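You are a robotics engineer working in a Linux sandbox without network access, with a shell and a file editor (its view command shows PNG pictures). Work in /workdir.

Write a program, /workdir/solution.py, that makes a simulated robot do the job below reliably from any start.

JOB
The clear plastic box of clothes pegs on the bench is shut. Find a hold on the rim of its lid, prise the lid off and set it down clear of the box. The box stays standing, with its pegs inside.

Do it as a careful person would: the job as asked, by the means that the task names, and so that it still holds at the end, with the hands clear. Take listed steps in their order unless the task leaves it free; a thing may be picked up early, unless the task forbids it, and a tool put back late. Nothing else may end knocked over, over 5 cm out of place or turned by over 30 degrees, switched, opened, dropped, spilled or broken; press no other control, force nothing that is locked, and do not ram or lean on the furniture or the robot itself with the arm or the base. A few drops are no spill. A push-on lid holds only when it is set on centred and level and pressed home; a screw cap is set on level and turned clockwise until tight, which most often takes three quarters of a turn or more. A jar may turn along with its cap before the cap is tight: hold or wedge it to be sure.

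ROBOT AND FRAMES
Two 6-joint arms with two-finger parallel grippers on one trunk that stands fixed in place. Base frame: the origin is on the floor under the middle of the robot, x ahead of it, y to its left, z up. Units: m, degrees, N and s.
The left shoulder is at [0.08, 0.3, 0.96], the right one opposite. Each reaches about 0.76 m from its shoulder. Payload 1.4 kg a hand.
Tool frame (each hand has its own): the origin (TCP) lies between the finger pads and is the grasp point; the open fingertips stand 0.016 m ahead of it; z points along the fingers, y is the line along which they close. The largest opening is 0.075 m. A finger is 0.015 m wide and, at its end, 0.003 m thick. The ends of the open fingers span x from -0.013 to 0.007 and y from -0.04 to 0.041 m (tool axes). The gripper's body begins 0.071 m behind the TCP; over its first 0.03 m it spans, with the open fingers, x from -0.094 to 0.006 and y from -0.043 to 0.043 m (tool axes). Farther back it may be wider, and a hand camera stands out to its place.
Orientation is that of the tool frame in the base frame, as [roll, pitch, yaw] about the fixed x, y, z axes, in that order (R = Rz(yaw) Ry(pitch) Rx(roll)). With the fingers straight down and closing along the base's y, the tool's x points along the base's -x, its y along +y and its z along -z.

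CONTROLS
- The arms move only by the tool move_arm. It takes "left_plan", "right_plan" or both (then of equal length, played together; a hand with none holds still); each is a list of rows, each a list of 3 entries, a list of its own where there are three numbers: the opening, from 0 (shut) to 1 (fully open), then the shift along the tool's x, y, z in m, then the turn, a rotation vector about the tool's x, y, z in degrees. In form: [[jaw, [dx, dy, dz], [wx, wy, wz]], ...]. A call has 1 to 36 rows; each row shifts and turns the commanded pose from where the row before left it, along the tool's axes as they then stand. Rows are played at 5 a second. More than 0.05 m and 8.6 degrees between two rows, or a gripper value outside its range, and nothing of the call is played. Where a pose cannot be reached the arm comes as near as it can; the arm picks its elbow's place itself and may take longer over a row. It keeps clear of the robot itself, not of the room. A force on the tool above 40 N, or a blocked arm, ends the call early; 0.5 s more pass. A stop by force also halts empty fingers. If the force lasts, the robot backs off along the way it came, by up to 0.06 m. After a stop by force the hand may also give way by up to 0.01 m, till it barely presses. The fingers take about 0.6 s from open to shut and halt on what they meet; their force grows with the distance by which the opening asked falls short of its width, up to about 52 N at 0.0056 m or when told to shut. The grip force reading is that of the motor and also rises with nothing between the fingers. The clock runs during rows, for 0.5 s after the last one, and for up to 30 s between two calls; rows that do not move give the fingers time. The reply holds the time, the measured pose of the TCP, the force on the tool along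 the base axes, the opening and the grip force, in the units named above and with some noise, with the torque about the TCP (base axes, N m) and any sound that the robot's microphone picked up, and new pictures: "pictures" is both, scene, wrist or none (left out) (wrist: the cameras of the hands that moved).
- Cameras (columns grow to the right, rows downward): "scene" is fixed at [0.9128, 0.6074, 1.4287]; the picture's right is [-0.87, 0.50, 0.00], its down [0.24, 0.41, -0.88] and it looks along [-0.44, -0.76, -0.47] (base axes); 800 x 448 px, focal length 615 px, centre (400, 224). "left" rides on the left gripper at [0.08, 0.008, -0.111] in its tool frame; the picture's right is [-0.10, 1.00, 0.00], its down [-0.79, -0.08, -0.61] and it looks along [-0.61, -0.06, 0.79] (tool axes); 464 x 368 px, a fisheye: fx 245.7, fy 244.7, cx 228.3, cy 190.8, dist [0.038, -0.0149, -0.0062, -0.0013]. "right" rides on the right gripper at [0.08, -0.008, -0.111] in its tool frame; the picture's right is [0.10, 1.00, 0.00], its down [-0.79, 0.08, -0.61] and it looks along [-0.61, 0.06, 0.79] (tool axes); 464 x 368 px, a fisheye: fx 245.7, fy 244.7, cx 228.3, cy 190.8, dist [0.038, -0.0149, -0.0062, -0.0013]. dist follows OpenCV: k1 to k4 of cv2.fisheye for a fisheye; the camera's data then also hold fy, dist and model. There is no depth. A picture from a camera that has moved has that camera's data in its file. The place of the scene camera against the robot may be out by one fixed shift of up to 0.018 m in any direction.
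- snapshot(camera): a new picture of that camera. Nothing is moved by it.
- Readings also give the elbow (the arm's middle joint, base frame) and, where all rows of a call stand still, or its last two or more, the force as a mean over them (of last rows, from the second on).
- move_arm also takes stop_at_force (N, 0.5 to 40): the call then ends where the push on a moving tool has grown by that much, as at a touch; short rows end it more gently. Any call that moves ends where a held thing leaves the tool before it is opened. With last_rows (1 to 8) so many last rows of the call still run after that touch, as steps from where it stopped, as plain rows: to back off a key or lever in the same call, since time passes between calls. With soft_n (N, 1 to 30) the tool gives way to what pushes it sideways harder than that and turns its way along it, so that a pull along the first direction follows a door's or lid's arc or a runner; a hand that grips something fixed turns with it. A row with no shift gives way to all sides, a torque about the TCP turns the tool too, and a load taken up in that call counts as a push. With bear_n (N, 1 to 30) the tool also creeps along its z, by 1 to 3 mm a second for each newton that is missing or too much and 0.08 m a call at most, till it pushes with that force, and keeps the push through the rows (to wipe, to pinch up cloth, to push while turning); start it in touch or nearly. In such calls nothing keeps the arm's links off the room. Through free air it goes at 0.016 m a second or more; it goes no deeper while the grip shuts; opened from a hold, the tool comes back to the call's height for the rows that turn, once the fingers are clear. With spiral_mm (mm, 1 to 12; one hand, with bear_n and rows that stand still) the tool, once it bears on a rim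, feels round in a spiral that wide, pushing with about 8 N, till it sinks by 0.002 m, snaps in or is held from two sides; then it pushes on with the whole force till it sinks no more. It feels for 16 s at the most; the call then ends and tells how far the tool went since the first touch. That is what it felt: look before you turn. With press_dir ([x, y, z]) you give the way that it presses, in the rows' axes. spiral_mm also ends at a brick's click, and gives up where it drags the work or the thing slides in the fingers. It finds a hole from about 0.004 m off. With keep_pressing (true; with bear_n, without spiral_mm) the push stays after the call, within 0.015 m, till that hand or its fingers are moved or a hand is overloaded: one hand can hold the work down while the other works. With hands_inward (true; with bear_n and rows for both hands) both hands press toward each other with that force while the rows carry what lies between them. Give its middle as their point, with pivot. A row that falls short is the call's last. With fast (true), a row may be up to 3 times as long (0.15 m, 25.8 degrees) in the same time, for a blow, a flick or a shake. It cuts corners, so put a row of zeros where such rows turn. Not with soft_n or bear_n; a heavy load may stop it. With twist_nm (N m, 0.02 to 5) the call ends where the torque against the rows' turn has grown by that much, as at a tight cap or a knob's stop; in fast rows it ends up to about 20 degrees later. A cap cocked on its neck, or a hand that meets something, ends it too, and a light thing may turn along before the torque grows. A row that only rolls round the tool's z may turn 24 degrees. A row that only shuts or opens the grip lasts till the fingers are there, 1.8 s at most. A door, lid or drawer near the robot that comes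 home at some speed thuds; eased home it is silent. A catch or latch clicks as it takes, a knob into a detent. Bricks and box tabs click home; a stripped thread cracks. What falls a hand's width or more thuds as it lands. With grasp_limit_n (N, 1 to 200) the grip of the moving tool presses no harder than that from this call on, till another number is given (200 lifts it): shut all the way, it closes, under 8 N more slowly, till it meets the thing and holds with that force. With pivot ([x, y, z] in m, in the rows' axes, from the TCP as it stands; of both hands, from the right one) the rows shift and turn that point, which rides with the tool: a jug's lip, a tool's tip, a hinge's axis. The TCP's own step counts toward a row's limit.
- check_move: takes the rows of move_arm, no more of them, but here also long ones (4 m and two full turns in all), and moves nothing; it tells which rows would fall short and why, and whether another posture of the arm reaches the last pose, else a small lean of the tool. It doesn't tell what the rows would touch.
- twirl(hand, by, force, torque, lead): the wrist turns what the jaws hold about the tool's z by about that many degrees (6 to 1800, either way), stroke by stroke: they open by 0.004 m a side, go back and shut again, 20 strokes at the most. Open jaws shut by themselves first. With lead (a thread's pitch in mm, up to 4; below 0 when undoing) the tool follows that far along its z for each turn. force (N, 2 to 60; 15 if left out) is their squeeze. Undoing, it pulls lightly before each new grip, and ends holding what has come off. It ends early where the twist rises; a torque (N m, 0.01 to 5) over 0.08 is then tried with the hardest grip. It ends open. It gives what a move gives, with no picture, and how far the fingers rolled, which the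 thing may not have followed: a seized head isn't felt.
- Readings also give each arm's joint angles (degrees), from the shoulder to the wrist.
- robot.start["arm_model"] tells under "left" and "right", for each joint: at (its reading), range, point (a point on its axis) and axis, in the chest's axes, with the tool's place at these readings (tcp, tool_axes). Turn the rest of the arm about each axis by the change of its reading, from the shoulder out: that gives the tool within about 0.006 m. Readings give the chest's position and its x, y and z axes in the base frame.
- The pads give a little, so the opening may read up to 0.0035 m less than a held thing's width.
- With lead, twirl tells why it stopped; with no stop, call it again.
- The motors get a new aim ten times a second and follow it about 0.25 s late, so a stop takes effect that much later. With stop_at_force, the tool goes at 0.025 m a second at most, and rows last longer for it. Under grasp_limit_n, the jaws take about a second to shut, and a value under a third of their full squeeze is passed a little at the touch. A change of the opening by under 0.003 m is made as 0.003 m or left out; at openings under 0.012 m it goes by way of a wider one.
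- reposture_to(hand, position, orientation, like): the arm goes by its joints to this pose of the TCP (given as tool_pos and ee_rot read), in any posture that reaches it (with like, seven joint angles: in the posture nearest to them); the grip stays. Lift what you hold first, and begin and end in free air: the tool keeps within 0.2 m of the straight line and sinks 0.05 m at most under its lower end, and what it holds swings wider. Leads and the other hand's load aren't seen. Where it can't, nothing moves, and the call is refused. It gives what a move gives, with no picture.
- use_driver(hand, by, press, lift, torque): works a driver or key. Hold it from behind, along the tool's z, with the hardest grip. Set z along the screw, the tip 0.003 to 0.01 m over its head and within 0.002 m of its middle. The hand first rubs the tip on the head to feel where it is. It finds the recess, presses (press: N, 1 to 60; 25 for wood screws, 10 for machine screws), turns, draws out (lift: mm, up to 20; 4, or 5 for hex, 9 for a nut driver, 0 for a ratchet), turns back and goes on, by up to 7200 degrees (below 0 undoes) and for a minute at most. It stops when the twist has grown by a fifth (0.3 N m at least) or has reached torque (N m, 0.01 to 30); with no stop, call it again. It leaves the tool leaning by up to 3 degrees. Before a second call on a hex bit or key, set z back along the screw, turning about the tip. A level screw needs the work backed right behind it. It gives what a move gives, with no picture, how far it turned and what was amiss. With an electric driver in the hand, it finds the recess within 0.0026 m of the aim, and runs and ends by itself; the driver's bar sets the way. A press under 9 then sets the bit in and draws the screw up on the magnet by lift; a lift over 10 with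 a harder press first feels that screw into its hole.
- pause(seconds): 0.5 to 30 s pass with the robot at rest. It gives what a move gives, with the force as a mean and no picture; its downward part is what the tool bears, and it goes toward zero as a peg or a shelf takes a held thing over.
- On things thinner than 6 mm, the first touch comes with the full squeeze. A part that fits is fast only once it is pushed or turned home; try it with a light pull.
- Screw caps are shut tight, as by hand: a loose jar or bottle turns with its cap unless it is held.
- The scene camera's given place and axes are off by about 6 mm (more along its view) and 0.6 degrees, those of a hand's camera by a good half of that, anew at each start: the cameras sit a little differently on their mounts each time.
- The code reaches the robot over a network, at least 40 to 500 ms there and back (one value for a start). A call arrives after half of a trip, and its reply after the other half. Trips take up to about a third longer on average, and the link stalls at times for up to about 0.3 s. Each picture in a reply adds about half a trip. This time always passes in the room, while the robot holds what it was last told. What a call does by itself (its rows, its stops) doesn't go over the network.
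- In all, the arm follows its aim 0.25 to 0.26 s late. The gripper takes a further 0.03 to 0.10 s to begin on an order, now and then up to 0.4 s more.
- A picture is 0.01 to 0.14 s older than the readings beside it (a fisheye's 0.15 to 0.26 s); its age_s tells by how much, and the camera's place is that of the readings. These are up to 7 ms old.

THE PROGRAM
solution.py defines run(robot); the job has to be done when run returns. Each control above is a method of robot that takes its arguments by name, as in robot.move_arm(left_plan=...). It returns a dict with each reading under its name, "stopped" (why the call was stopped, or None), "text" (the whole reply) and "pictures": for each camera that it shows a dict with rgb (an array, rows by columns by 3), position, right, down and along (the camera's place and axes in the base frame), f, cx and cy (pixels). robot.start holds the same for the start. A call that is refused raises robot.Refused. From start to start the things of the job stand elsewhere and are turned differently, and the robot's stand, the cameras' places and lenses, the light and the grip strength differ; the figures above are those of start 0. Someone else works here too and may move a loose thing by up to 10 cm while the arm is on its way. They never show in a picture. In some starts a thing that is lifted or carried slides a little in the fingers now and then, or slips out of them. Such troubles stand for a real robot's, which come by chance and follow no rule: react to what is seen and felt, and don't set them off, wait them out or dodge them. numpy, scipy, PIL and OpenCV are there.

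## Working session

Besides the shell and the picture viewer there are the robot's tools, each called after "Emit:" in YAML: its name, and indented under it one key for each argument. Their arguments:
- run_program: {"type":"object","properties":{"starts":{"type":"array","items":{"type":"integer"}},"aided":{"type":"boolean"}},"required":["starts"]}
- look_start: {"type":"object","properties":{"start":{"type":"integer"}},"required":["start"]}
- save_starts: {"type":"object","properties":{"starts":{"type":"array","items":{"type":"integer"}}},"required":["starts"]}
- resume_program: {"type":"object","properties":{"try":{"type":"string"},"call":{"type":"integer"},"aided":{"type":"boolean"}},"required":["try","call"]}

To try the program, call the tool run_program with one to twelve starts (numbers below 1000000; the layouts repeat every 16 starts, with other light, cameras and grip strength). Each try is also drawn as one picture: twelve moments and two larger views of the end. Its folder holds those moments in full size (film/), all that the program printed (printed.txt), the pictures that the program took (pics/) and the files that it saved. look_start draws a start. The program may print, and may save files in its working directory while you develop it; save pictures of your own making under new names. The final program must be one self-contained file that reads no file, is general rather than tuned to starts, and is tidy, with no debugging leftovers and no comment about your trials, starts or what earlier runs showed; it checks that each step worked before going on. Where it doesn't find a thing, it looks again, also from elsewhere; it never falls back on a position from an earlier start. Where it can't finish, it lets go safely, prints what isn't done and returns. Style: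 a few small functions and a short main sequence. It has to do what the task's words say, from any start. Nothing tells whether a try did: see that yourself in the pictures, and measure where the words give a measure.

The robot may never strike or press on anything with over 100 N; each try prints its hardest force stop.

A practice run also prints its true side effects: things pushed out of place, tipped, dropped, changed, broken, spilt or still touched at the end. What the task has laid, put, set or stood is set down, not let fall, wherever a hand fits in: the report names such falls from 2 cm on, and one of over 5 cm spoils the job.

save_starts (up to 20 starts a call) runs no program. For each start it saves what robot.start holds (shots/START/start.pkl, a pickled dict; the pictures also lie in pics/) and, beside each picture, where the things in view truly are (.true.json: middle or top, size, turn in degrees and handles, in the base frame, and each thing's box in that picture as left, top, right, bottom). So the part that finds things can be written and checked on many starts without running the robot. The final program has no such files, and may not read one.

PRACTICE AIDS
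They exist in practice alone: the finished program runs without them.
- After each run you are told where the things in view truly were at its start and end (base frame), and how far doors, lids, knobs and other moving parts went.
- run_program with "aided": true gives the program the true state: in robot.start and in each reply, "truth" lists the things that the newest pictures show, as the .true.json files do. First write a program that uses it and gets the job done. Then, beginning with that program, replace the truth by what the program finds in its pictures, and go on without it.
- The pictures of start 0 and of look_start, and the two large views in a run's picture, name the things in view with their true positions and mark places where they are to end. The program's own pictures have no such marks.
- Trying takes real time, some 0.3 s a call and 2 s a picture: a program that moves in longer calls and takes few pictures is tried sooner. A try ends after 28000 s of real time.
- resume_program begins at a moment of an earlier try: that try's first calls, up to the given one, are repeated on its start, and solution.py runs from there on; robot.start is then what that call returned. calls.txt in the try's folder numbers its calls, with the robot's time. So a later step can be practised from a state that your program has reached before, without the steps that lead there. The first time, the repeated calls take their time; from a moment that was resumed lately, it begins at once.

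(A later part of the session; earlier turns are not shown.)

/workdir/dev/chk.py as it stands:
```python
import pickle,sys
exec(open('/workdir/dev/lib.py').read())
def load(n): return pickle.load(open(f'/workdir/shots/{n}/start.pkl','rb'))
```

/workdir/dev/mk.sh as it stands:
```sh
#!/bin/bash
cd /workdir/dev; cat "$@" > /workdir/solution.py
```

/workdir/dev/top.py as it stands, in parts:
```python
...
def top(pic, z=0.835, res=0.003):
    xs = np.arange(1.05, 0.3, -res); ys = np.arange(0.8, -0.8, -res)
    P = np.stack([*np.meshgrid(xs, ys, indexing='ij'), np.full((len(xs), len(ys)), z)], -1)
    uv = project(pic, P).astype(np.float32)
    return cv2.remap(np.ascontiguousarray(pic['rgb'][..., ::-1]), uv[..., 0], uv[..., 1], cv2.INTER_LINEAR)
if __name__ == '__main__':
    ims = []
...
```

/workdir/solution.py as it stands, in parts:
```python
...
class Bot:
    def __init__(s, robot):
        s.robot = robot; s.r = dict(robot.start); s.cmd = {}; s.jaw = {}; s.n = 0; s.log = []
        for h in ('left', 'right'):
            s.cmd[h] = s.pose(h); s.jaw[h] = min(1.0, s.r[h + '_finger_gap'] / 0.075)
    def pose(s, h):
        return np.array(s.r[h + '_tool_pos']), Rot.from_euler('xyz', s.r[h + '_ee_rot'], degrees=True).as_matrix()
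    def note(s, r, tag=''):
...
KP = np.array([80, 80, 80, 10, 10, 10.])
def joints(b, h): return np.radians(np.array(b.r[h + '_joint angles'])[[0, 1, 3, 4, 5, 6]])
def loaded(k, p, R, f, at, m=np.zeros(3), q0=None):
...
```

View /tmp/m.png

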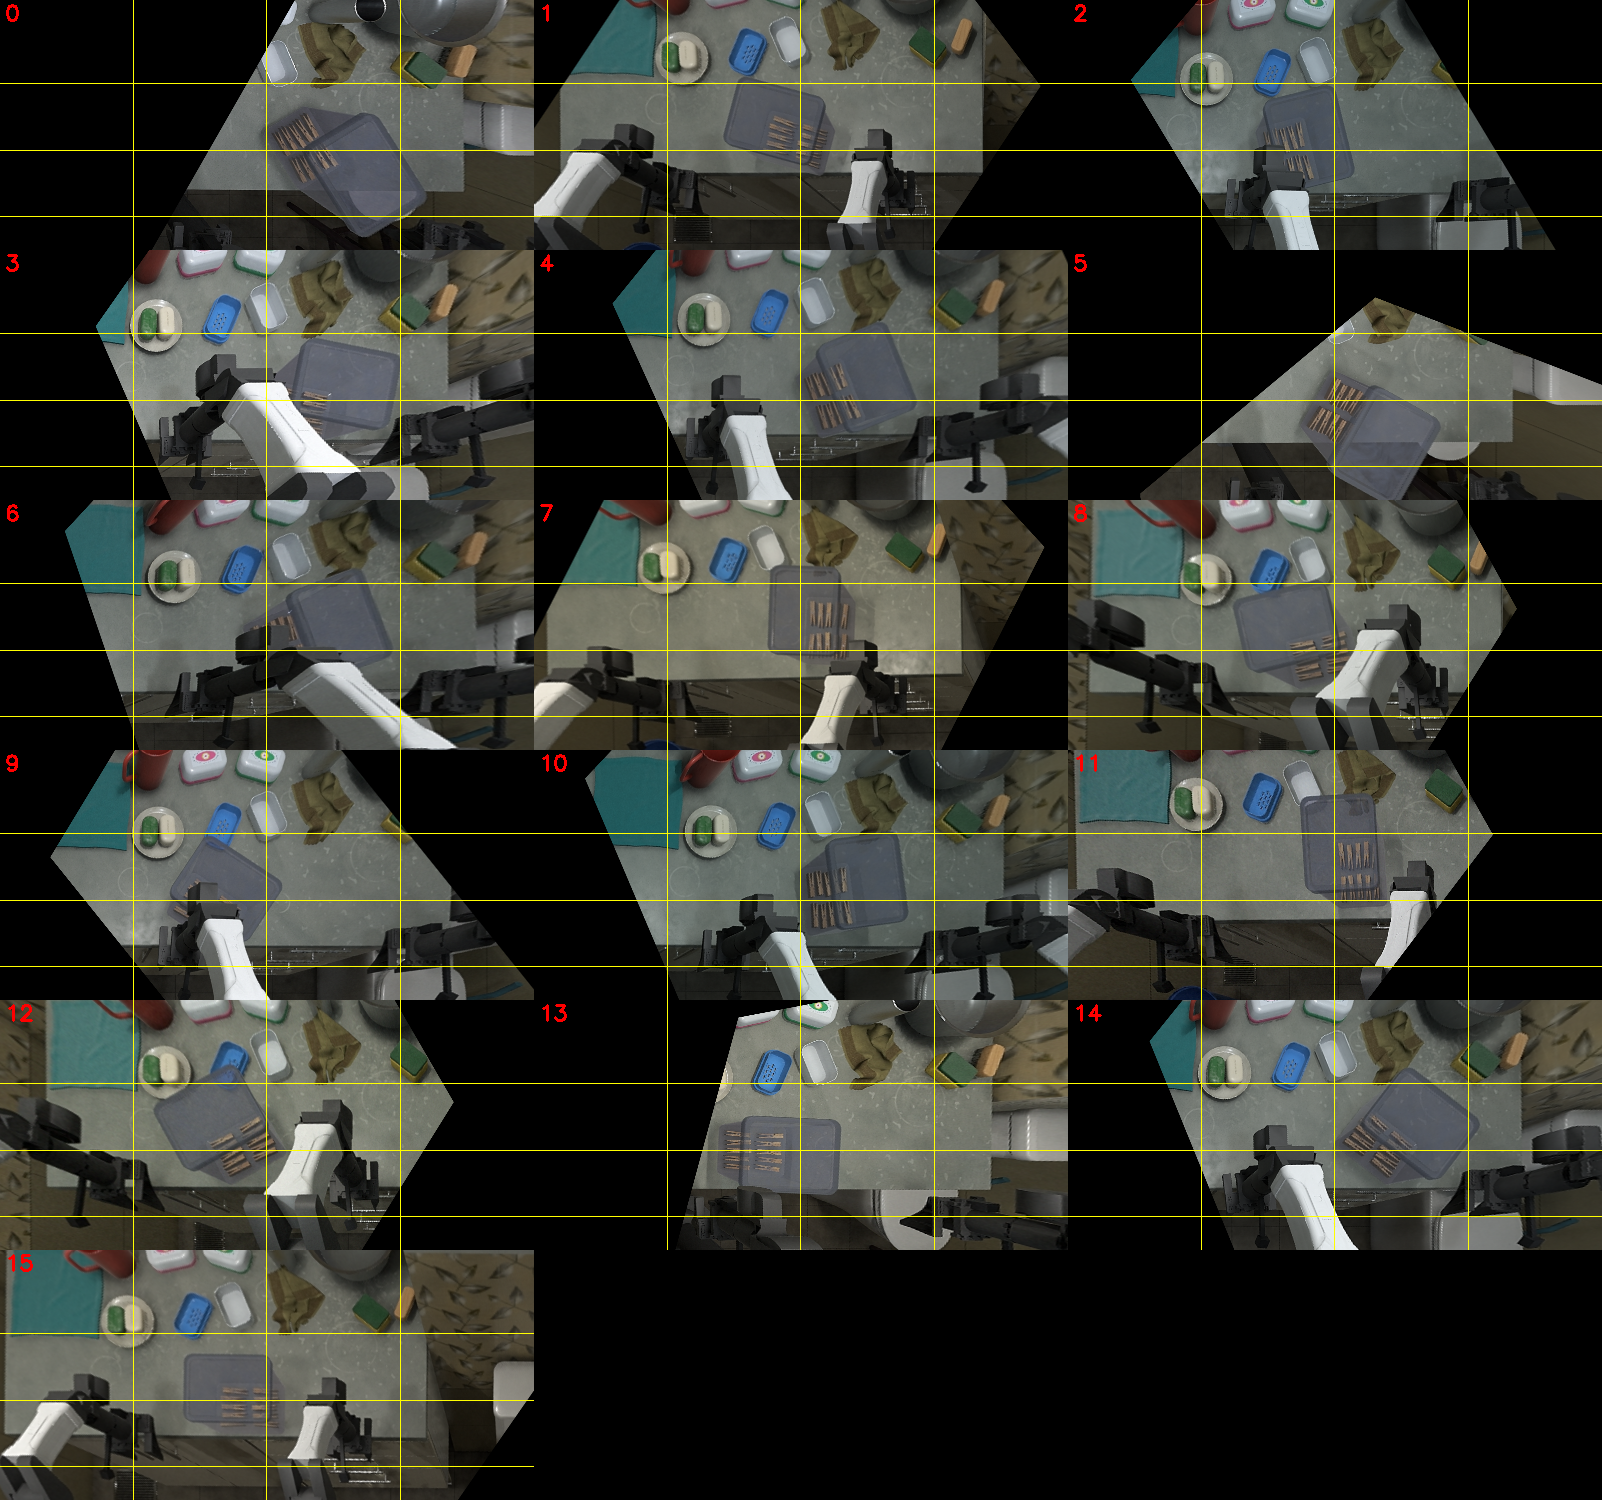

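```bash
cd /workdir
cd dev; cat > core.py <<'EOF'
import numpy as np
import cv2
from scipy.spatial.transform import Rotation

HANDS = ("left", "right")
UP = np.array([0.0, 0.0, 1.0])

# The bench and the box, in metres.
BENCH_Z = 0.835
LID_SIZE = np.array([0.184, 0.236])
SKIRT_Z, LID_TOP_Z = BENCH_Z + 0.118, BENCH_Z + 0.131
OVERHANG = 0.007
WALL_LEAN = 0.087

# The robot.
OPEN = 0.075
JOINTS = [0, 1, 3, 4, 5, 6]
STIFFNESS = np.array([80.0, 80.0, 80.0, 10.0, 10.0, 10.0])


class Failed(Exception):
    """A step did not work."""


def unit(v):
    return np.asarray(v, float) / np.linalg.norm(v)


def heading(degrees):
    return np.array([np.cos(np.radians(degrees)), np.sin(np.radians(degrees)), 0.0])


def turned(rotvec):
    return Rotation.from_rotvec(rotvec).as_matrix()


def rotvec(R):
    return Rotation.from_matrix(R).as_rotvec()


def frame(z, x):
    """Tool orientation with the fingers along z and the camera's side towards x."""
    z = unit(z)
    x = unit(x - z * (x @ z))
    return np.column_stack([x, np.cross(z, x), z])


def dipped(direction, degrees):
    return direction * np.cos(np.radians(degrees)) - UP * np.sin(np.radians(degrees))


class Arm:
    """One arm: its kinematics, its last readings and the pose it was last told."""

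    def __init__(self, name, start):
        model = start["arm_model"][name]
        chest, origin = np.array(start["chest axes"]).T, np.array(start["chest position"])
        self.name = name
        self.side = 1 if name == "left" else -1
        self.zero = np.radians(model["at"])[JOINTS]
        self.limits = np.radians(model["range"])[JOINTS].T
        self.points = np.array(model["point"])[JOINTS] @ chest.T + origin
        self.axes = np.array([unit(chest @ a) for a in np.array(model["axis"])[JOINTS]])
        self.tool = chest @ model["tcp"] + origin, turned(rotvec(chest @ np.array(model["tool_axes"]).T))
        self.read(start)
        self.aim = self.p, self.R, OPEN

    def read(self, reply):
        self.p = np.array(reply[self.name + "_tool_pos"])
        self.R = Rotation.from_euler("xyz", reply[self.name + "_ee_rot"], degrees=True).as_matrix()
        self.q = np.radians(reply[self.name + "_joint angles"])[JOINTS]
        self.gap = reply[self.name + "_finger_gap"]

    def forward(self, q):
        """Tool position and orientation, and a point on and the direction of each joint's axis."""
        R, t, points, axes = np.eye(3), np.zeros(3), [], []
        for point, axis, turn in zip(self.points, self.axes, turned(self.axes * (q - self.zero)[:, None])):
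            points.append(R @ point + t)
            axes.append(R @ axis)
            t, R = t + R @ (point - turn @ point), R @ turn
        return R @ self.tool[0] + t, R @ self.tool[1], np.array(points), np.array(axes)

    def inverse(self, p, R):
        """Joint angles for a tool pose, and by how much they miss it."""
        q = self.q
        for _ in range(40):
            at, facing, points, axes = self.forward(q)
            miss = np.r_[p - at, 0.2 * rotvec(R @ facing.T)]
            if np.linalg.norm(miss) < 1e-4:
                break
            J = np.vstack([np.cross(axes, at - points).T, 0.2 * axes.T])
            step = np.linalg.solve(J.T @ J + 1e-4 * np.eye(6), J.T @ miss)
            q = np.clip(q + step * min(1.0, 0.4 / np.abs(step).max()), *self.limits)
        return q, np.linalg.norm(miss)

    def pushing(self, p, R, force, at):
        """The pose to command so that the soft arm rests at p, R while it pushes with force at a point."""
        q = self.inverse(p, R)[0]
        points, axes = self.forward(q)[2:]
        return self.forward(q + np.cross(axes, at - points) @ force / STIFFNESS)[:2]


class Rig:
    """Both arms, moved through absolute poses."""

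    def __init__(self, robot):
        self.robot = robot
        self.arms = [Arm(name, robot.start) for name in HANDS]
        self.popped = False

    def move(self, goals, step=0.04, rows=1, hold=0):
        """Move the arms {arm: (position, orientation, gap)} in straight lines; True if nothing stopped them."""
        for arm, (p, R, _) in goals.items():
            shift, turn = np.linalg.norm(p - arm.aim[0]), np.linalg.norm(rotvec(arm.aim[1].T @ R))
            rows = max(rows, int(np.ceil(max(shift / step, np.degrees(turn) / 8))))
        rows = min(rows, 36 - hold)
        plans = {}
        for arm, (p, R, gap) in goals.items():
            p0, R0, _ = arm.aim
            turn = rotvec(R0.T @ R) / rows
            plan = [[gap / OPEN, ((R0 @ turned(turn * i)).T @ (p - p0) / rows).tolist(), np.degrees(turn).tolist()]
                    for i in range(rows)]
            plans[arm.name + "_plan"] = plan + [[gap / OPEN, [0, 0, 0], [0, 0, 0]]] * hold
        reply = self.robot.move_arm(**plans)
        self.popped |= "pop" in reply["text"]
        for arm in self.arms:
            arm.read(reply)
        for arm, goal in goals.items():
            arm.aim = (arm.p, arm.R, goal[2]) if reply["stopped"] else goal
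        return not reply["stopped"]

    def pictures(self):
        return {name: self.robot.snapshot(camera=name)["pictures"][name] for name in ("scene",) + HANDS}


class Grip:
    """How the two hands take the box: the holder pinches the rim on one side, the prier works on the other."""

    def __init__(self, rig, box):
        self.centre = np.array([box[0], box[1], 0.0])
        best = 90 + 1.1 * np.degrees(np.arctan2(box[1], box[0]))
        quarters = np.round((box[2] - best) / 90)
        off = box[2] - best - 90 * quarters
        self.side = 1 if off > 0 else -1
        self.holder, self.prier = rig.arms[::self.side]
        self.width, self.length = LID_SIZE[::-1] if quarters % 2 else LID_SIZE
        self.turn = np.clip(off, -6, 6) - off
        self.face(best + off)

    def face(self, degrees):
        self.azimuth = degrees
        self.across = self.side * heading(degrees)
        self.along = heading(degrees - 90)


def look_pose(arm):
    z = dipped(heading(-30 * arm.side), 40)
    return np.array([0.36, 0.33 * arm.side, 1.06]), frame(z, -UP), OPEN


def pinch_pose(grip, off_wall):
    """The holder's pose with its fingers along the rim, so far from the wall."""
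    R = frame(dipped(-grip.across + grip.along * np.tan(np.radians(33)), 3), grip.along)
    tip = grip.centre + grip.across * (grip.width / 2 - OVERHANG + off_wall) + UP * (SKIRT_Z + 0.005)
    return tip - R @ [-0.009, 0, 0.016], R


def pry_pose(grip, off_wall, top, gap):
    """The prier's pose with both fingertips so far from the wall, the upper one at the height top."""
    R = frame(dipped(grip.across + grip.along * np.tan(np.radians(42)), 2), grip.across + UP * 0.06)
    tip = grip.centre - grip.across * (grip.width / 2 - OVERHANG + off_wall) - grip.along * 0.022 + UP * (top - gap / 2)
    return tip - R @ [0.005, 0, 0.016], R


def pinch_rim(rig, grip):
    arm = grip.holder
    rig.move({arm: (*pinch_pose(grip, -0.008), 0.05)}, step=0.012)
    rig.move({arm: (*arm.aim[:2], 0.0)}, rows=5)
    if not 0.009 < arm.gap < 0.017:
        raise Failed("no hold on the rim")


def turn_box(rig, grip):
    """Slide the box on the bench to where both wrists can bear the load."""
    arm = grip.holder
    p, R = arm.p + grip.across * 0.007, arm.R
    steps = int(np.ceil(abs(grip.turn) / 15))
    for part in np.linspace(0, 1, steps + 1)[min(steps, 1):]:
        turn = turned(UP * np.radians(grip.turn * part))
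        rig.move({arm: (grip.centre + turn @ (p - grip.centre), turn @ R, 0.0)}, step=0.01)
    grip.face(grip.azimuth + grip.turn)


def squeeze(rig, grip, rest, push, lift, gap, high=0.0):
    """The prier pushes on the wall and lifts; the holder bears against it."""
    holder, prier = grip.holder, grip.prier
    (hp, hR), (lower, pR) = rest[holder], rest[prier]
    jaw = pR[:, 1] * np.sign(pR[2, 1])
    force = grip.across * push + UP * lift
    p = lower + jaw * gap / 2 - pR @ [0.005, 0, 0.016]
    goals = {prier: (*prier.pushing(p, pR, force, lower + jaw * gap * high), gap),
             holder: (*holder.pushing(hp, hR, -force, hp + hR @ [-0.025, 0, 0]), 0.0)}
    ok = rig.move(goals, step=0.012, rows=3, hold=2)
    trace(rig, grip, f"N{push:.0f} U{lift:.0f} gap{gap:.3f}")
    return ok


def lower_tip(arm):
    return arm.p + arm.R @ [0.005, -np.sign(arm.R[2, 1]) * arm.gap / 2, 0.016], arm.R


def prise(rig, grip):
    holder, prier = grip.holder, grip.prier
    gap = 0.057
    rig.move({prier: (*pry_pose(grip, 0.0, SKIRT_Z - 0.018, gap), gap)}, step=0.012)
    rest = {holder: (holder.p, holder.R), prier: lower_tip(prier)}
    squeeze(rig, grip, rest, 10, 0, gap, high=0.6)
    rest[prier] = lower_tip(prier)
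    squeeze(rig, grip, rest, 4, 7, gap, high=0.6)
    rest[prier] = lower_tip(prier)
    lever = 0.075 / grip.width
    for push in (14, 18, 22, 26, 30, 33):
        gap += 0.003
        rest[prier] = rest[prier][0] - UP * 0.002, rest[prier][1]
        squeeze(rig, grip, rest, push, push * lever + 2, min(gap, OPEN))
        if rig.popped:
            break
    squeeze(rig, grip, rest, 0, 0, prier.aim[2])
    rig.move({prier: (*pry_pose(grip, 0.06, SKIRT_Z - 0.012, gap), prier.aim[2])}, step=0.02)
    if not rig.popped:
        raise Failed("the lid is still on")


def set_down(rig, grip):
    arm = grip.holder
    p, R = arm.p, arm.R
    rig.move({arm: (p + UP * 0.035, R, 0.0)}, step=0.012)
    trace(rig, grip, "lifted")
    spot = np.array([0.645, grip.centre[1] + grip.side * 0.27, 0.0])
    turn = turned(UP * np.radians(90 - grip.azimuth + (0 if grip.width > 0.2 else 20 * grip.side)))
    p, R = spot + turn @ (p - grip.centre), turn @ R
    rig.move({arm: (p + UP * 0.035, R, 0.0)}, step=0.025)
    trace(rig, grip, "carried")
    tilt = np.cross(UP, R[:, 2])
    low = np.array([p[0], p[1], BENCH_Z + 0.05])
    rig.move({arm: (low, turned(tilt * np.radians(14)) @ R, 0.0)}, step=0.015, hold=1)
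    trace(rig, grip, "low")
    rig.move({arm: (low - UP * 0.004, turned(tilt * np.radians(20)) @ R, OPEN)}, rows=5)
    trace(rig, grip, "open")
    rig.move({arm: (arm.aim[0] - unit(R[:, 2] * [1, 1, 0]) * 0.05, arm.aim[1], OPEN)}, step=0.008)
    trace(rig, grip, "out")


def run(robot):
    rig = Rig(robot)
    try:
        rig.move({arm: look_pose(arm) for arm in rig.arms})
        grip = Grip(rig, find_box(rig, "look"))
        p, R = pinch_pose(grip, 0.05)
        rig.move({grip.holder: (p + UP * 0.05 + grip.across * 0.02, R, 0.05)})
        rig.move({grip.holder: (p, R, 0.05)}, hold=1)
        box = find_box(rig, "hover")
        pinch_rim(rig, grip)
        trace(rig, grip, "pinched")
        turn_box(rig, grip)
        p, R = pry_pose(grip, 0.06, SKIRT_Z - 0.018, 0.057)
        rig.move({grip.prier: (p + UP * 0.06 - grip.across * 0.02, R, 0.057)})
        rig.move({grip.prier: (p, R, 0.057)}, hold=1)
        box = find_box(rig, "turned")
        say("want", grip.centre.round(3), round(grip.azimuth), "turn", round(grip.turn), "width", grip.width, grip.holder.name)
        grip.centre[:2] = box[:2]
        grip.face(grip.azimuth + (box[2] - grip.azimuth + 45) % 90 - 45)
        prise(rig, grip)
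        find_box(rig, "popped")
        set_down(rig, grip)
        rig.move({arm: look_pose(arm) for arm in rig.arms})
        find_box(rig, "end")
    except Failed as why:
        say("FAILED", why)
    dump()
EOF
cat > aid.py <<'EOF'
import pickle
SHOTS = []
def say(*a):
    with open('say.txt', 'a') as f: print(*a, file=f)
def things(reply):
    tr = reply.get('truth'); tr = tr['things'] if isinstance(tr, dict) else tr or []
    return {('lid' if 'lid' in t['name'] else 'box'): t for t in tr if t['name'].startswith('storage')}
def brief(t): return ' '.join(f"{k} {[round(1000*x) for x in v['centre']]} {v['yaw']:.0f} t{v['tilt']}" for k, v in sorted(t.items()))
def trace(rig, grip, tag):
    r = rig.robot.snapshot(camera='scene') if tag[0] != 'N' else rig.last
    s = ''
    if tag[0] == 'N':
        a = grip.prier; tip, R = lower_tip(a); F = np.array(r[a.name + '_ft_force']); G = np.array(r[grip.holder.name + '_ft_force'])
        s = f"tip n{(tip-grip.centre)@grip.across*1000:.0f} t{(tip-grip.centre)@grip.along*1000:.0f} z{tip[2]*1000:.0f} lean {-np.degrees(np.arcsin(R[:,1]@grip.across))*np.sign(R[2,1]):.1f} gap {a.gap*1000:.1f} F {-F@grip.across:.0f},{-F[2]:.0f} B {G@grip.across:.0f},{G[2]:.0f} {'POP' if rig.popped else ''} {(r['stopped'] or '')[:70]}"
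    else: s = f"gap {grip.holder.gap*1000:.1f} " + brief(things(r))
    say(tag, s)
def find_box(rig, tag):
    pics = {}; t = {}
    for name in ('scene', 'left', 'right'):
        r = rig.robot.snapshot(camera=name); pics[name] = r['pictures'][name]; t.update(things(r))
    SHOTS.append(dict(tag=tag, pics=pics, truth=t, tool={a.name: (a.p, a.R, a.gap) for a in rig.arms}))
    say(tag, brief(t))
    return np.array([*t['box']['centre'][:2], t['box']['yaw']])
def dump(): pickle.dump(SHOTS, open('shots.pkl', 'wb'))
EOF
cat > build.sh <<'EOF'
#!/bin/bash
# dev build: core + aid, keeping the last reply for traces
cd /workdir/dev; cat "$@" | sed 's/^        self.popped |= /        self.last = reply\n&/' > /workdir/solution.py
EOF
chmod +x build.sh; ./build.sh core.py aid.py
cat > mock.py <<'EOF'
"""kinematic mock: checks reach and clearances of all commanded free poses"""
import pickle, sys, importlib.util, numpy as np
from scipy.spatial.transform import Rotation as Rot
spec = importlib.util.spec_from_file_location('sol', '/workdir/solution.py'); S = importlib.util.module_from_spec(spec); spec.loader.exec_module(S)
ST = pickle.load(open('/workdir/shots/15/start.pkl', 'rb'))
def handpts(gap):
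    P = []
    for s in (-1, 1):
        for z, x, th in ((0.016, -0.013, .003), (-0.019, -0.04, .01), (-0.039, -0.06, .018), (-0.059, -0.094, .024)):
            for xx in (x, 0.007): P += [[xx, s * gap / 2, z], [xx, s * (gap / 2 + th), z]]
        for z in (-0.071, -0.1):
            for xx in (-0.094, 0.006): P.append([xx, s * 0.043, z])
        for z in (-0.13, -0.17, -0.22):
            for xx in (-0.085, -0.005): P.append([xx, s * 0.04, z])
        for z in (-0.105, -0.135):
            for xx in (0.06, 0.1): P.append([xx, s * 0.025, z])
    return np.array(P)
class Mock:
    def __init__(s, box):
        s.start = ST; s.box = np.array(box, float); s.arms = {h: S.Arm(h, ST) for h in S.HANDS}; s.cmd = {h: [a.p, a.R] for h, a in s.arms.items()}; s.gap = dict(left=.075, right=.075); s.issues = []; s.n = 0; s.loaded = False
    def reply(s):
        r = dict(stopped=None, text='pop')
        for h, a in s.arms.items():
            q = np.zeros(7); q[S.JOINTS] = np.degrees(a.q)
            r.update({h + '_tool_pos': s.cmd[h][0], h + '_ee_rot': Rot.from_matrix(s.cmd[h][1]).as_euler('xyz', degrees=True), h + '_joint angles': q, h + '_finger_gap': s.gap[h] or 0.013})
        return r
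    def move_arm(s, **kw):
        s.n += 1; import inspect; fn = inspect.stack()[2].function
        for h, a in s.arms.items():
            worst = 0; clear = 1; low = 1
            for jaw, d, w in kw.get(h + '_plan', []):
                assert np.linalg.norm(d) <= 0.05 and np.linalg.norm(w) <= 8.6 and 0 <= jaw <= 1
                p, R = s.cmd[h]; s.cmd[h] = [p + R @ d, R @ S.turned(np.radians(w))]; s.gap[h] = jaw * 0.075
                a.q, e = a.inverse(*s.cmd[h]); worst = max(worst, e)
                P = s.cmd[h][0] + handpts(s.gap[h]) @ s.cmd[h][1].T
                L = (P - [*s.box[:2], 0.9]) @ S.turned(S.UP * np.radians(s.box[2])); D = np.abs(L) - [0.092 - .025, 0.118 - .025, 0.066]
                dxy = np.linalg.norm(np.maximum(D[:, :2], 0), axis=1) - 0.025
                clear = min(clear, np.maximum(dxy, D[:, 2]).min()); low = min(low, (P[:, 2] - 0.835 + 1.0 * (P[:, 0] < 0.44)).min())
            if worst > 0.002: s.issues.append(f'{s.n}:{fn}:{h[0]} ik {worst*1000:.0f} q{np.degrees(a.q).round().astype(int).tolist()}')
            if fn in ('run', 'approach') and clear < 0.02: s.issues.append(f'{s.n}:{fn}:{h[0]} box {clear*1000:.0f}')
            if fn != 'squeeze' and low < 0.0: s.issues.append(f'{s.n}:{fn}:{h[0]} bench {low*1000:.0f}')
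        return s.reply()
def test(box):
    m = Mock(box); S.say = S.trace = lambda *a: None; S.dump = lambda: None
    S.find_box = lambda rig, tag: m.box
    tb = S.turn_box
    def turn_box(rig, grip): tb(rig, grip); m.box[2] += grip.turn
    sq = S.squeeze
    def squeeze(rig, grip, rest, *a, **k): return True
    S.turn_box = turn_box; S.squeeze = squeeze; S.run(m); S.turn_box = tb; S.squeeze = sq
    return m.issues
if __name__ == '__main__':
    import json, glob
    for n in range(16):
        b = [x for x in json.load(open(glob.glob(f'/workdir/shots/{n}/pics/*scene*.true.json')[0]))['things'] if x['name'] == 'storage box'][0]
        print(n, b['centre'][:2], b['yaw'], test([*b['centre'][:2], b['yaw']]))
EOF
python3 mock.py
```

```text
0 [0.609, -0.072] 122.0 []
1 [0.616, 0.006] -15.0 ['13:set_down:r ik 116 q[-23, 55, 77, 19, 19, -118]', '14:set_down:r ik 135 q[-23, 54, 73, 29, 25, -118]', '15:set_down:r ik 181 q[-28, 54, 72, 42, 23, -118]', '16:run:r ik 135 q[-20, -18, 111, 50, 54, -38]']
2 [0.59, 0.149] 104.0 []
3 [0.564, -0.076] -11.0 ['12:set_down:r ik 67 q[-32, 56, 61, 18, 2, -118]', '13:set_down:r ik 200 q[-31, 68, 45, 59, 16, -118]', '14:set_down:r ik 201 q[-30, 68, 43, 62, 23, -118]', '15:set_down:r ik 248 q[-36, 73, 30, 82, 22, -118]', '16:run:r ik 200 q[-20, -18, 111, 50, 54, -38]']
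4 [0.586, -0.089] 112.0 []
5 [0.583, -0.004] -119.0 ['15:set_down:r ik 7 q[-18, 38, 111, -24, 41, -118]', '16:set_down:r ik 28 q[-24, 34, 118, -22, 36, -118]']
6 [0.601, -0.016] -70.0 ['16:set_down:l ik 18 q[-21, 33, 121, -26, 39, -118]']
7 [0.665, -0.1] -93.0 []
8 [0.581, 0.037] -166.0 ['12:set_down:l ik 11 q[-29, 50, 76, -6, 5, -118]', '13:set_down:l ik 159 q[-28, 60, 64, 38, 17, -118]', '14:set_down:l ik 170 q[-27, 60, 61, 45, 23, -118]', '15:set_down:l ik 217 q[-32, 61, 56, 60, 22, -118]', '16:run:l ik 170 q[-20, -18, 111, 50, 54, -38]']
9 [0.583, 0.19] -33.0 ['15:set_down:l ik 76 q[-39, 55, 78, 6, 22, -118]', '16:set_down:l ik 100 q[-38, 54, 75, 19, 27, -118]', '17:set_down:l ik 139 q[-43, 53, 76, 29, 24, -118]', '18:run:l ik 101 q[-20, -18, 111, 50, 54, -38]']
10 [0.617, -0.063] 98.0 []
11 [0.663, -0.084] -87.0 []
12 [0.593, 0.051] -151.0 ['13:set_down:l ik 32 q[-30, 52, 71, 3, 4, -118]', '14:set_down:l ik 173 q[-29, 62, 58, 45, 17, -118]', '15:set_down:l ik 181 q[-28, 62, 55, 50, 23, -118]', '16:set_down:l ik 228 q[-33, 64, 49, 67, 22, -118]', '17:run:l ik 181 q[-20, -18, 111, 50, 54, -38]']
13 [0.597, 0.148] 178.0 ['13:set_down:r ik 16 q[-7, 47, 98, -21, 30, -118]', '14:set_down:r ik 41 q[-7, 46, 95, -7, 34, -118]', '15:set_down:r ik 68 q[-12, 42, 99, -2, 30, -118]', '16:run:r ik 32 q[-20, -18, 111, 50, 54, -38]']
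14 [0.605, -0.108] -38.0 ['13:set_down:r ik 122 q[-35, 64, 43, 43, 2, -118]', '14:set_down:r ik 225 q[-34, 83, 14, 82, 16, -118]', '15:set_down:r ik 224 q[-33, 82, 14, 82, 22, -118]', '16:set_down:r ik 248 q[-38, 82, 14, 88, 21, -118]', '17:run:r ik 223 q[-20, -18, 111, 50, 54, -38]']
15 [0.56, 0.026] 0.0 ['13:set_down:r ik 98 q[-21, 53, 81, 11, 20, -118]', '14:set_down:r ik 120 q[-21, 52, 78, 22, 25, -118]', '15:set_down:r ik 163 q[-26, 51, 77, 35, 23, -118]', '16:run:r ik 119 q[-20, -18, 111, 50, 54, -38]']
```

```bash
cd /workdir/dev; python3 - <<'EOF'
s=open('core.py').read()
s=s.replace("""    turn = turned(UP * np.radians(90 - grip.azimuth + (0 if grip.width > 0.2 else 20 * grip.side)))
""","""    turn = turned(UP * (np.arctan2(spot[1] - 0.3 * grip.side, spot[0]) - np.radians(10 * grip.side) - np.arctan2(R[1, 2], R[0, 2])))
""").replace("spot = np.array([0.645,","spot = np.array([0.63,")
open('core.py','w').write(s)
EOF
./build.sh core.py aid.py; python3 mock.py
```

```text
0 [0.609, -0.072] 122.0 []
1 [0.616, 0.006] -15.0 []
2 [0.59, 0.149] 104.0 []
3 [0.564, -0.076] -11.0 []
4 [0.586, -0.089] 112.0 []
5 [0.583, -0.004] -119.0 []
6 [0.601, -0.016] -70.0 []
7 [0.665, -0.1] -93.0 []
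8 [0.581, 0.037] -166.0 []
9 [0.583, 0.19] -33.0 []
10 [0.617, -0.063] 98.0 []
11 [0.663, -0.084] -87.0 []
12 [0.593, 0.051] -151.0 []
13 [0.597, 0.148] 178.0 []
14 [0.605, -0.108] -38.0 []
15 [0.56, 0.026] 0.0 []
```

Emit:
run_program:
  starts: [15,0,9]
  aided: true

```text
start 15: the program ran to its end; ended at 51 s after 42 calls; force stops 0; side effects: none; picture: runs/021_start15/film.png
truly, at the start (base frame, m): storage box middle [0.56, 0.026, 0.897], turned 0.0 degrees; peg jaw middle [0.509, 0.079, 0.844], turned to -0.0 degrees (shut 0.0, open 14.0); clothes peg middle [0.514, 0.075, 0.844], turned 93.0 degrees; peg jaw middle [0.533, 0.073, 0.844], turned to -0.0 degrees (shut 0.0, open 14.0); clothes peg middle [0.538, 0.069, 0.844], turned 91.0 degrees; peg jaw middle [0.557, 0.076, 0.844], turned to -0.0 degrees (shut 0.0, open 14.0); clothes peg middle [0.562, 0.072, 0.844], turned 89.0 degrees; peg jaw middle [0.581, 0.079, 0.844], turned to -0.0 degrees (shut 0.0, open 14.0); clothes peg middle [0.586, 0.075, 0.844], turned 87.0 degrees; peg jaw middle [0.508, -0.018, 0.844], turned to -0.0 degrees (shut 0.0, open 14.0); clothes peg middle [0.514, -0.023, 0.844], turned 87.0 degrees; peg jaw middle [0.605, 0.073, 0.844], turned to -0.0 degrees (shut 0.0, open 14.0); clothes peg middle [0.61, 0.068, 0.844], turned 85.0 degrees; peg jaw middle [0.532, -0.016, 0.844], turned to -0.0 degrees (shut 0.0, open 14.0); clothes peg middle [0.538, -0.02, 0.844], turned 93.0 degrees; storage box lid middle [0.56, 0.026, 0.96], turned 0.0 degrees
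truly, at the end (base frame, m): storage box middle [0.557, 0.024, 0.897], turned 1.0 degrees; storage box lid middle [0.614, -0.249, 0.842], turned -41.0 degrees; peg jaw middle [0.505, 0.077, 0.844], turned to -0.0 degrees (shut 0.0, open 14.0); clothes peg middle [0.511, 0.073, 0.844], turned 94.0 degrees; peg jaw middle [0.529, 0.071, 0.844], turned to -0.0 degrees (shut 0.0, open 14.0); clothes peg middle [0.535, 0.067, 0.844], turned 92.0 degrees; peg jaw middle [0.554, 0.075, 0.844], turned to -0.0 degrees (shut 0.0, open 14.0); clothes peg middle [0.559, 0.07, 0.844], turned 90.0 degrees; peg jaw middle [0.578, 0.078, 0.844], turned to -0.0 degrees (shut 0.0, open 14.0); clothes peg middle [0.583, 0.073, 0.844], turned 88.0 degrees; peg jaw middle [0.507, -0.022, 0.844], turned to -0.0 degrees (shut 0.0, open 14.0); clothes peg middle [0.512, -0.026, 0.844], turned 88.0 degrees; peg jaw middle [0.602, 0.073, 0.844], turned to -0.0 degrees (shut 0.0, open 14.0); peg jaw middle [0.53, -0.019, 0.844], turned to -0.0 degrees (shut 0.0, open 14.0); clothes peg middle [0.607, 0.068, 0.844], turned 86.0 degrees; clothes peg middle [0.536, -0.023, 0.844], turned 95.0 degrees
truly, parts that move: peg jaw turns from 0 (shut) to 14 (open) degrees: -0 at the start, -0 to -0 on the way, -0 at the end; peg jaw turns from 0 (shut) to 14 (open) degrees: -0 at the start, -0 to -0 on the way, -0 at the end; peg jaw turns from 0 (shut) to 14 (open) degrees: -0 at the start, -0 to -0 on the way, -0 at the end; peg jaw turns from 0 (shut) to 14 (open) degrees: -0 at the start, -0 to -0 on the way, -0 at the end; peg jaw turns from 0 (shut) to 14 (open) degrees: -0 at the start, -0 to -0 on the way, -0 at the end; peg jaw turns from 0 (shut) to 14 (open) degrees: -0 at the start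, -0 to -0 on the way, -0 at the end; peg jaw turns from 0 (shut) to 14 (open) degrees: -0 at the start, -0 to -0 on the way, -0 at the end; peg jaw turns from 0 (shut) to 14 (open) degrees: -0 at the start, -0 to -0 on the way, -0 at the end

start 0: the program ran to its end; ended at 12 s after 11 calls; force stops 0; side effects: none; picture: runs/021_start0/film.png
truly, at the start (base frame, m): storage box middle [0.609, -0.072, 0.897], turned 122.0 degrees; peg jaw middle [0.591, -0.144, 0.844], turned to -0.0 degrees (shut 0.0, open 14.0); clothes peg middle [0.591, -0.137, 0.844], turned -145.0 degrees; peg jaw middle [0.583, -0.12, 0.844], turned to -0.0 degrees (shut 0.0, open 14.0); clothes peg middle [0.584, -0.113, 0.844], turned -147.0 degrees; peg jaw middle [0.568, -0.101, 0.844], turned to -0.0 degrees (shut 0.0, open 14.0); clothes peg middle [0.569, -0.094, 0.844], turned -149.0 degrees; peg jaw middle [0.552, -0.082, 0.844], turned to -0.0 degrees (shut 0.0, open 14.0); clothes peg middle [0.554, -0.075, 0.844], turned -151.0 degrees; peg jaw middle [0.545, -0.059, 0.844], turned to -0.0 degrees (shut 0.0, open 14.0); clothes peg middle [0.546, -0.052, 0.844], turned -153.0 degrees; storage box lid middle [0.609, -0.072, 0.96], turned 122.0 degrees; peg jaw middle [0.674, -0.092, 0.844], turned to -0.0 degrees (shut 0.0, open 14.0); peg jaw middle [0.659, -0.074, 0.844], turned to -0.0 degrees (shut 0.0, open 14.0); clothes peg middle [0.675, -0.086, 0.844], turned -152.0 degrees; clothes peg middle [0.66, -0.067, 0.844], turned -145.0 degrees
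truly, at the end (base frame, m): storage box middle [0.61, -0.073, 0.897], turned 122.0 degrees; storage box lid middle [0.61, -0.073, 0.96], turned 122.0 degrees; clothes peg middle [0.547, -0.052, 0.844], turned -153.0 degrees; peg jaw middle [0.545, -0.059, 0.844], turned to -0.0 degrees (shut 0.0, open 14.0); clothes peg middle [0.623, -0.005, 0.844], turned -151.0 degrees; peg jaw middle [0.621, -0.012, 0.844], turned to -0.0 degrees (shut 0.0, open 14.0); clothes peg middle [0.554, -0.076, 0.844], turned -151.0 degrees; peg jaw middle [0.553, -0.083, 0.844], turned to -0.0 degrees (shut 0.0, open 14.0); clothes peg middle [0.638, -0.025, 0.844], turned -149.0 degrees; peg jaw middle [0.637, -0.032, 0.844], turned to -0.0 degrees (shut 0.0, open 14.0); clothes peg middle [0.569, -0.095, 0.844], turned -149.0 degrees; peg jaw middle [0.568, -0.102, 0.844], turned to -0.0 degrees (shut 0.0, open 14.0); clothes peg middle [0.645, -0.048, 0.844], turned -147.0 degrees; peg jaw middle [0.644, -0.055, 0.844], turned to -0.0 degrees (shut 0.0, open 14.0); clothes peg middle [0.584, -0.114, 0.844], turned -147.0 degrees; peg jaw middle [0.584, -0.121, 0.844], turned to -0.0 degrees (shut 0.0, open 14.0)
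truly, parts that move: peg jaw turns from 0 (shut) to 14 (open) degrees: -0 at the start, -0 to -0 on the way, -0 at the end; peg jaw turns from 0 (shut) to 14 (open) degrees: -0 at the start, -0 to -0 on the way, -0 at the end; peg jaw turns from 0 (shut) to 14 (open) degrees: -0 at the start, -0 to -0 on the way, -0 at the end; peg jaw turns from 0 (shut) to 14 (open) degrees: -0 at the start, -0 to -0 on the way, -0 at the end; peg jaw turns from 0 (shut) to 14 (open) degrees: -0 at the start, -0 to -0 on the way, -0 at the end; peg jaw turns from 0 (shut) to 14 (open) degrees: -0 at the start, -0 to -0 on the way, -0 at the end; peg jaw turns from 0 (shut) to 14 (open) degrees: -0 at the start, -0 to -0 on the way, -0 at the end; peg jaw turns from 0 (shut) to 14 (open) degrees: -0 at the start, -0 to -0 on the way, -0 at the end

start 9: the program ran to its end; ended at 56 s after 45 calls; force stops 0; side effects: peg box was pushed out of place; picture: runs/021_start9/film.png
truly, at the start (base frame, m): storage box middle [0.583, 0.19, 0.897], turned -33.0 degrees; peg jaw middle [0.516, 0.181, 0.844], turned to -0.0 degrees (shut 0.0, open 14.0); clothes peg middle [0.517, 0.174, 0.844], turned 53.0 degrees; peg jaw middle [0.569, 0.263, 0.844], turned to -0.0 degrees (shut 0.0, open 14.0); clothes peg middle [0.572, 0.256, 0.844], turned 60.0 degrees; peg jaw middle [0.537, 0.17, 0.844], turned to -0.0 degrees (shut 0.0, open 14.0); clothes peg middle [0.539, 0.164, 0.844], turned 60.0 degrees; peg jaw middle [0.586, 0.245, 0.844], turned to -0.0 degrees (shut 0.0, open 14.0); clothes peg middle [0.588, 0.238, 0.844], turned 58.0 degrees; peg jaw middle [0.559, 0.16, 0.844], turned to -0.0 degrees (shut 0.0, open 14.0); clothes peg middle [0.561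, 0.153, 0.844], turned 58.0 degrees; peg jaw middle [0.608, 0.234, 0.844], turned to -0.0 degrees (shut 0.0, open 14.0); storage box lid middle [0.583, 0.19, 0.96], turned -33.0 degrees; clothes peg middle [0.61, 0.227, 0.844], turned 56.0 degrees; peg jaw middle [0.576, 0.142, 0.844], turned to -0.0 degrees (shut 0.0, open 14.0); peg jaw middle [0.63, 0.223, 0.844], turned to -0.0 degrees (shut 0.0, open 14.0)
truly, at the end (base frame, m): storage box middle [0.583, 0.194, 0.897], turned -66.0 degrees; peg jaw middle [0.521, 0.221, 0.844], turned to -0.0 degrees (shut 0.0, open 14.0); clothes peg middle [0.518, 0.214, 0.844], turned 21.0 degrees; peg jaw middle [0.533, 0.2, 0.844], turned to -0.0 degrees (shut 0.0, open 14.0); clothes peg middle [0.532, 0.193, 0.844], turned 28.0 degrees; peg jaw middle [0.547, 0.179, 0.844], turned to -0.0 degrees (shut 0.0, open 14.0); clothes peg middle [0.545, 0.173, 0.844], turned 26.0 degrees; peg jaw middle [0.61, 0.262, 0.844], turned to -0.0 degrees (shut 0.0, open 14.0); peg jaw middle [0.552, 0.154, 0.844], turned to -0.0 degrees (shut 0.0, open 14.0); clothes peg middle [0.608, 0.255, 0.844], turned 26.0 degrees; clothes peg middle [0.55, 0.147, 0.844], turned 25.0 degrees; peg jaw middle [0.615, 0.238, 0.844], turned to -0.0 degrees (shut 0.0, open 14.0); clothes peg middle [0.613, 0.231, 0.844], turned 25.0 degrees; storage box lid middle [0.614, 0.458, 0.842], turned -31.0 degrees; peg jaw middle [0.565, 0.133, 0.844], turned to -0.0 degrees (shut 0.0, open 14.0); peg jaw middle [0.628, 0.217, 0.844], turned to -0.0 degrees (shut 0.0, open 14.0)
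truly, parts that move: peg jaw turns from 0 (shut) to 14 (open) degrees: -0 at the start, -0 to -0 on the way, -0 at the end; peg jaw turns from 0 (shut) to 14 (open) degrees: -0 at the start, -0 to -0 on the way, -0 at the end; peg jaw turns from 0 (shut) to 14 (open) degrees: -0 at the start, -0 to -0 on the way, -0 at the end; peg jaw turns from 0 (shut) to 14 (open) degrees: -0 at the start, -0 to -0 on the way, -0 at the end; peg jaw turns from 0 (shut) to 14 (open) degrees: -0 at the start, -0 to -0 on the way, -0 at the end; peg jaw turns from 0 (shut) to 14 (open) degrees: -0 at the start, -0 to -0 on the way, -0 at the end; peg jaw turns from 0 (shut) to 14 (open) degrees: -0 at the start, -0 to -0 on the way, -0 at the end; peg jaw turns from 0 (shut) to 14 (open) degrees: -0 at the start, -0 to -0 on the way, -0 at the end
```

```bash
cd /workdir; cat > dev/lastn.sh <<'EOF'
#!/bin/bash
cd /workdir; for d in $(ls -d runs/* | tail -$1); do echo "== $d"; cat $d/say.txt 2>/dev/null | sed 's/  */ /g'; tail -3 $d/printed.txt; done
EOF
chmod +x dev/lastn.sh; dev/lastn.sh 3
```

```text
== runs/021_start0
look box [609, -72, 897] 122 t0 lid [609, -72, 960] 122 t0
hover box [609, -72, 897] 122 t0 lid [609, -72, 960] 122 t0
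FAILED no hold on the rim
== runs/021_start15
look box [560, 26, 897] 0 t0 lid [560, 26, 960] 0 t0
hover box [560, 26, 897] 0 t0 lid [560, 26, 960] 0 t0
pinched gap 12.9 box [561, 28, 898] 0 t0 lid [561, 29, 960] 0 t0
turned box [560, 27, 897] 0 t0 lid [560, 27, 960] 0 t0
want [0.56 0.026 0. ] 90 turn 0 width 0.236 right
N10 U0 gap0.057 tip n-100 t-29 z883 lean 3.2 gap 57.0 F 6,2 B 8,0 
N4 U7 gap0.057 tip n-99 t-27 z896 lean 3.8 gap 56.8 F 4,5 B 2,5 
N14 U6 gap0.060 tip n-96 t-29 z896 lean 4.2 gap 59.3 F 13,6 B 12,3 
N18 U8 gap0.063 tip n-94 t-31 z895 lean 4.4 gap 63.7 F 17,8 B 15,6 POP 
N0 U0 gap0.063 tip n-100 t-28 z891 lean 3.8 gap 63.5 F -0,0 B -0,0 POP 
popped box [558, 24, 897] 1 t0 lid [557, 24, 963] 1 t2
lifted gap 12.9 box [557, 24, 897] 1 t0 lid [555, 24, 982] 1 t2
carried gap 12.9 box [557, 24, 897] 1 t0 lid [621, -244, 985] -40 t2
low gap 12.9 box [557, 24, 897] 1 t0 lid [619, -249, 871] -41 t12
open gap 75.0 box [557, 24, 897] 1 t0 lid [614, -249, 842] -41 t0
out gap 75.0 box [557, 24, 897] 1 t0 lid [614, -249, 842] -41 t0
end box [557, 24, 897] 1 t0 lid [614, -249, 842] -41 t0
== runs/021_start9
look box [583, 190, 897] -33 t0 lid [583, 190, 960] -33 t0
hover box [583, 190, 897] -33 t0 lid [583, 190, 960] -33 t0
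pinched gap 12.7 box [585, 189, 899] -34 t1 lid [585, 188, 962] -34 t1
turned box [586, 191, 897] -63 t0 lid [586, 191, 960] -63 t0
want [0.583 0.19 0. ] 116 turn -31 width 0.184 left
N10 U0 gap0.057 tip n-78 t-27 z882 lean 3.5 gap 57.2 F 8,0 B 8,0 
N4 U7 gap0.057 tip n-81 t-25 z891 lean 4.2 gap 56.7 F 5,7 B 4,5 
N14 U8 gap0.060 tip n-75 t-27 z894 lean 4.9 gap 59.8 F 13,6 B 12,7 
N18 U9 gap0.063 tip n-73 t-27 z895 lean 5.2 gap 61.6 F 16,8 B 17,9 
N22 U11 gap0.066 tip n-68 t-31 z895 lean 5.2 gap 65.3 F 20,10 B 19,7 POP 
N0 U0 gap0.066 tip n-80 t-26 z889 lean 4.1 gap 65.5 F 1,-0 B 1,1 POP 
popped box [583, 195, 897] -66 t0 lid [583, 193, 963] -65 t2
lifted gap 12.7 box [583, 194, 897] -66 t0 lid [581, 193, 985] -65 t2
carried gap 12.7 box [583, 194, 897] -66 t0 lid [622, 453, 991] -31 t1
low gap 12.7 box [583, 194, 897] -66 t0 lid [620, 459, 871] -31 t13
open gap 74.6 box [583, 194, 897] -66 t0 lid [614, 458, 842] -31 t0
out gap 74.6 box [583, 194, 897] -66 t0 lid [614, 458, 842] -31 t0
end box [583, 194, 897] -66 t0 lid [614, 458, 842] -31 t0
```

```bash
cd /workdir
cd dev; python3 - <<'EOF'
s=open('core.py').read()
s=s.replace("self.turn = np.clip(off, -6, 6) - off","self.turn = np.clip(np.clip(off, -8, 8) - off, -20, 20)\n        self.skew = abs(off + self.turn)")
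s=s.replace("np.tan(np.radians(42))","np.tan(np.radians(39 + 0.6 * grip.skew))")
s=s.replace("pinch_pose(grip, -0.008)","pinch_pose(grip, -0.016)").replace("grip.across * 0.007, arm.R","grip.across * 0.01, arm.R")
s=s.replace("BENCH_Z + 0.05])","BENCH_Z + 0.042])").replace("np.radians(14)","np.radians(13)").replace("low - UP * 0.004","low + UP * 0.003")
open('core.py','w').write(s)
EOF
./build.sh core.py aid.py; python3 mock.py | grep -v '\[\]$'
```

```text
0 [0.609, -0.072] 122.0 ['15:set_down:l bench -2']
1 [0.616, 0.006] -15.0 ['14:set_down:r bench -2']
2 [0.59, 0.149] 104.0 ['14:set_down:r bench -2']
3 [0.564, -0.076] -11.0 ['14:set_down:r bench -2']
4 [0.586, -0.089] 112.0 ['15:set_down:l bench -2']
5 [0.583, -0.004] -119.0 ['15:set_down:r bench -2']
6 [0.601, -0.016] -70.0 ['14:set_down:l bench -2']
7 [0.665, -0.1] -93.0 ['14:set_down:l bench -2']
8 [0.581, 0.037] -166.0 ['14:set_down:l bench -2']
9 [0.583, 0.19] -33.0 ['8:run:r ik 23 q[14, 83, 25, -16, 28, 93]', '9:run:r ik 20 q[16, 90, 25, -22, 29, 93]', '10:prise:r ik 15 q[21, 98, 9, -14, 34, 94]', '11:prise:r ik 19 q[16, 99, 5, -12, 29, 93]', '15:set_down:l bench -2', '17:run:r ik 524 q[-20, 118, 2, 88, 49, -51]']
10 [0.617, -0.063] 98.0 ['14:set_down:l bench -2']
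11 [0.663, -0.084] -87.0 ['14:set_down:l bench -2']
12 [0.593, 0.051] -151.0 ['15:set_down:l bench -2']
13 [0.597, 0.148] 178.0 ['14:set_down:r bench -2']
14 [0.605, -0.108] -38.0 ['15:set_down:r bench -2']
15 [0.56, 0.026] 0.0 ['14:set_down:r bench -2']
```

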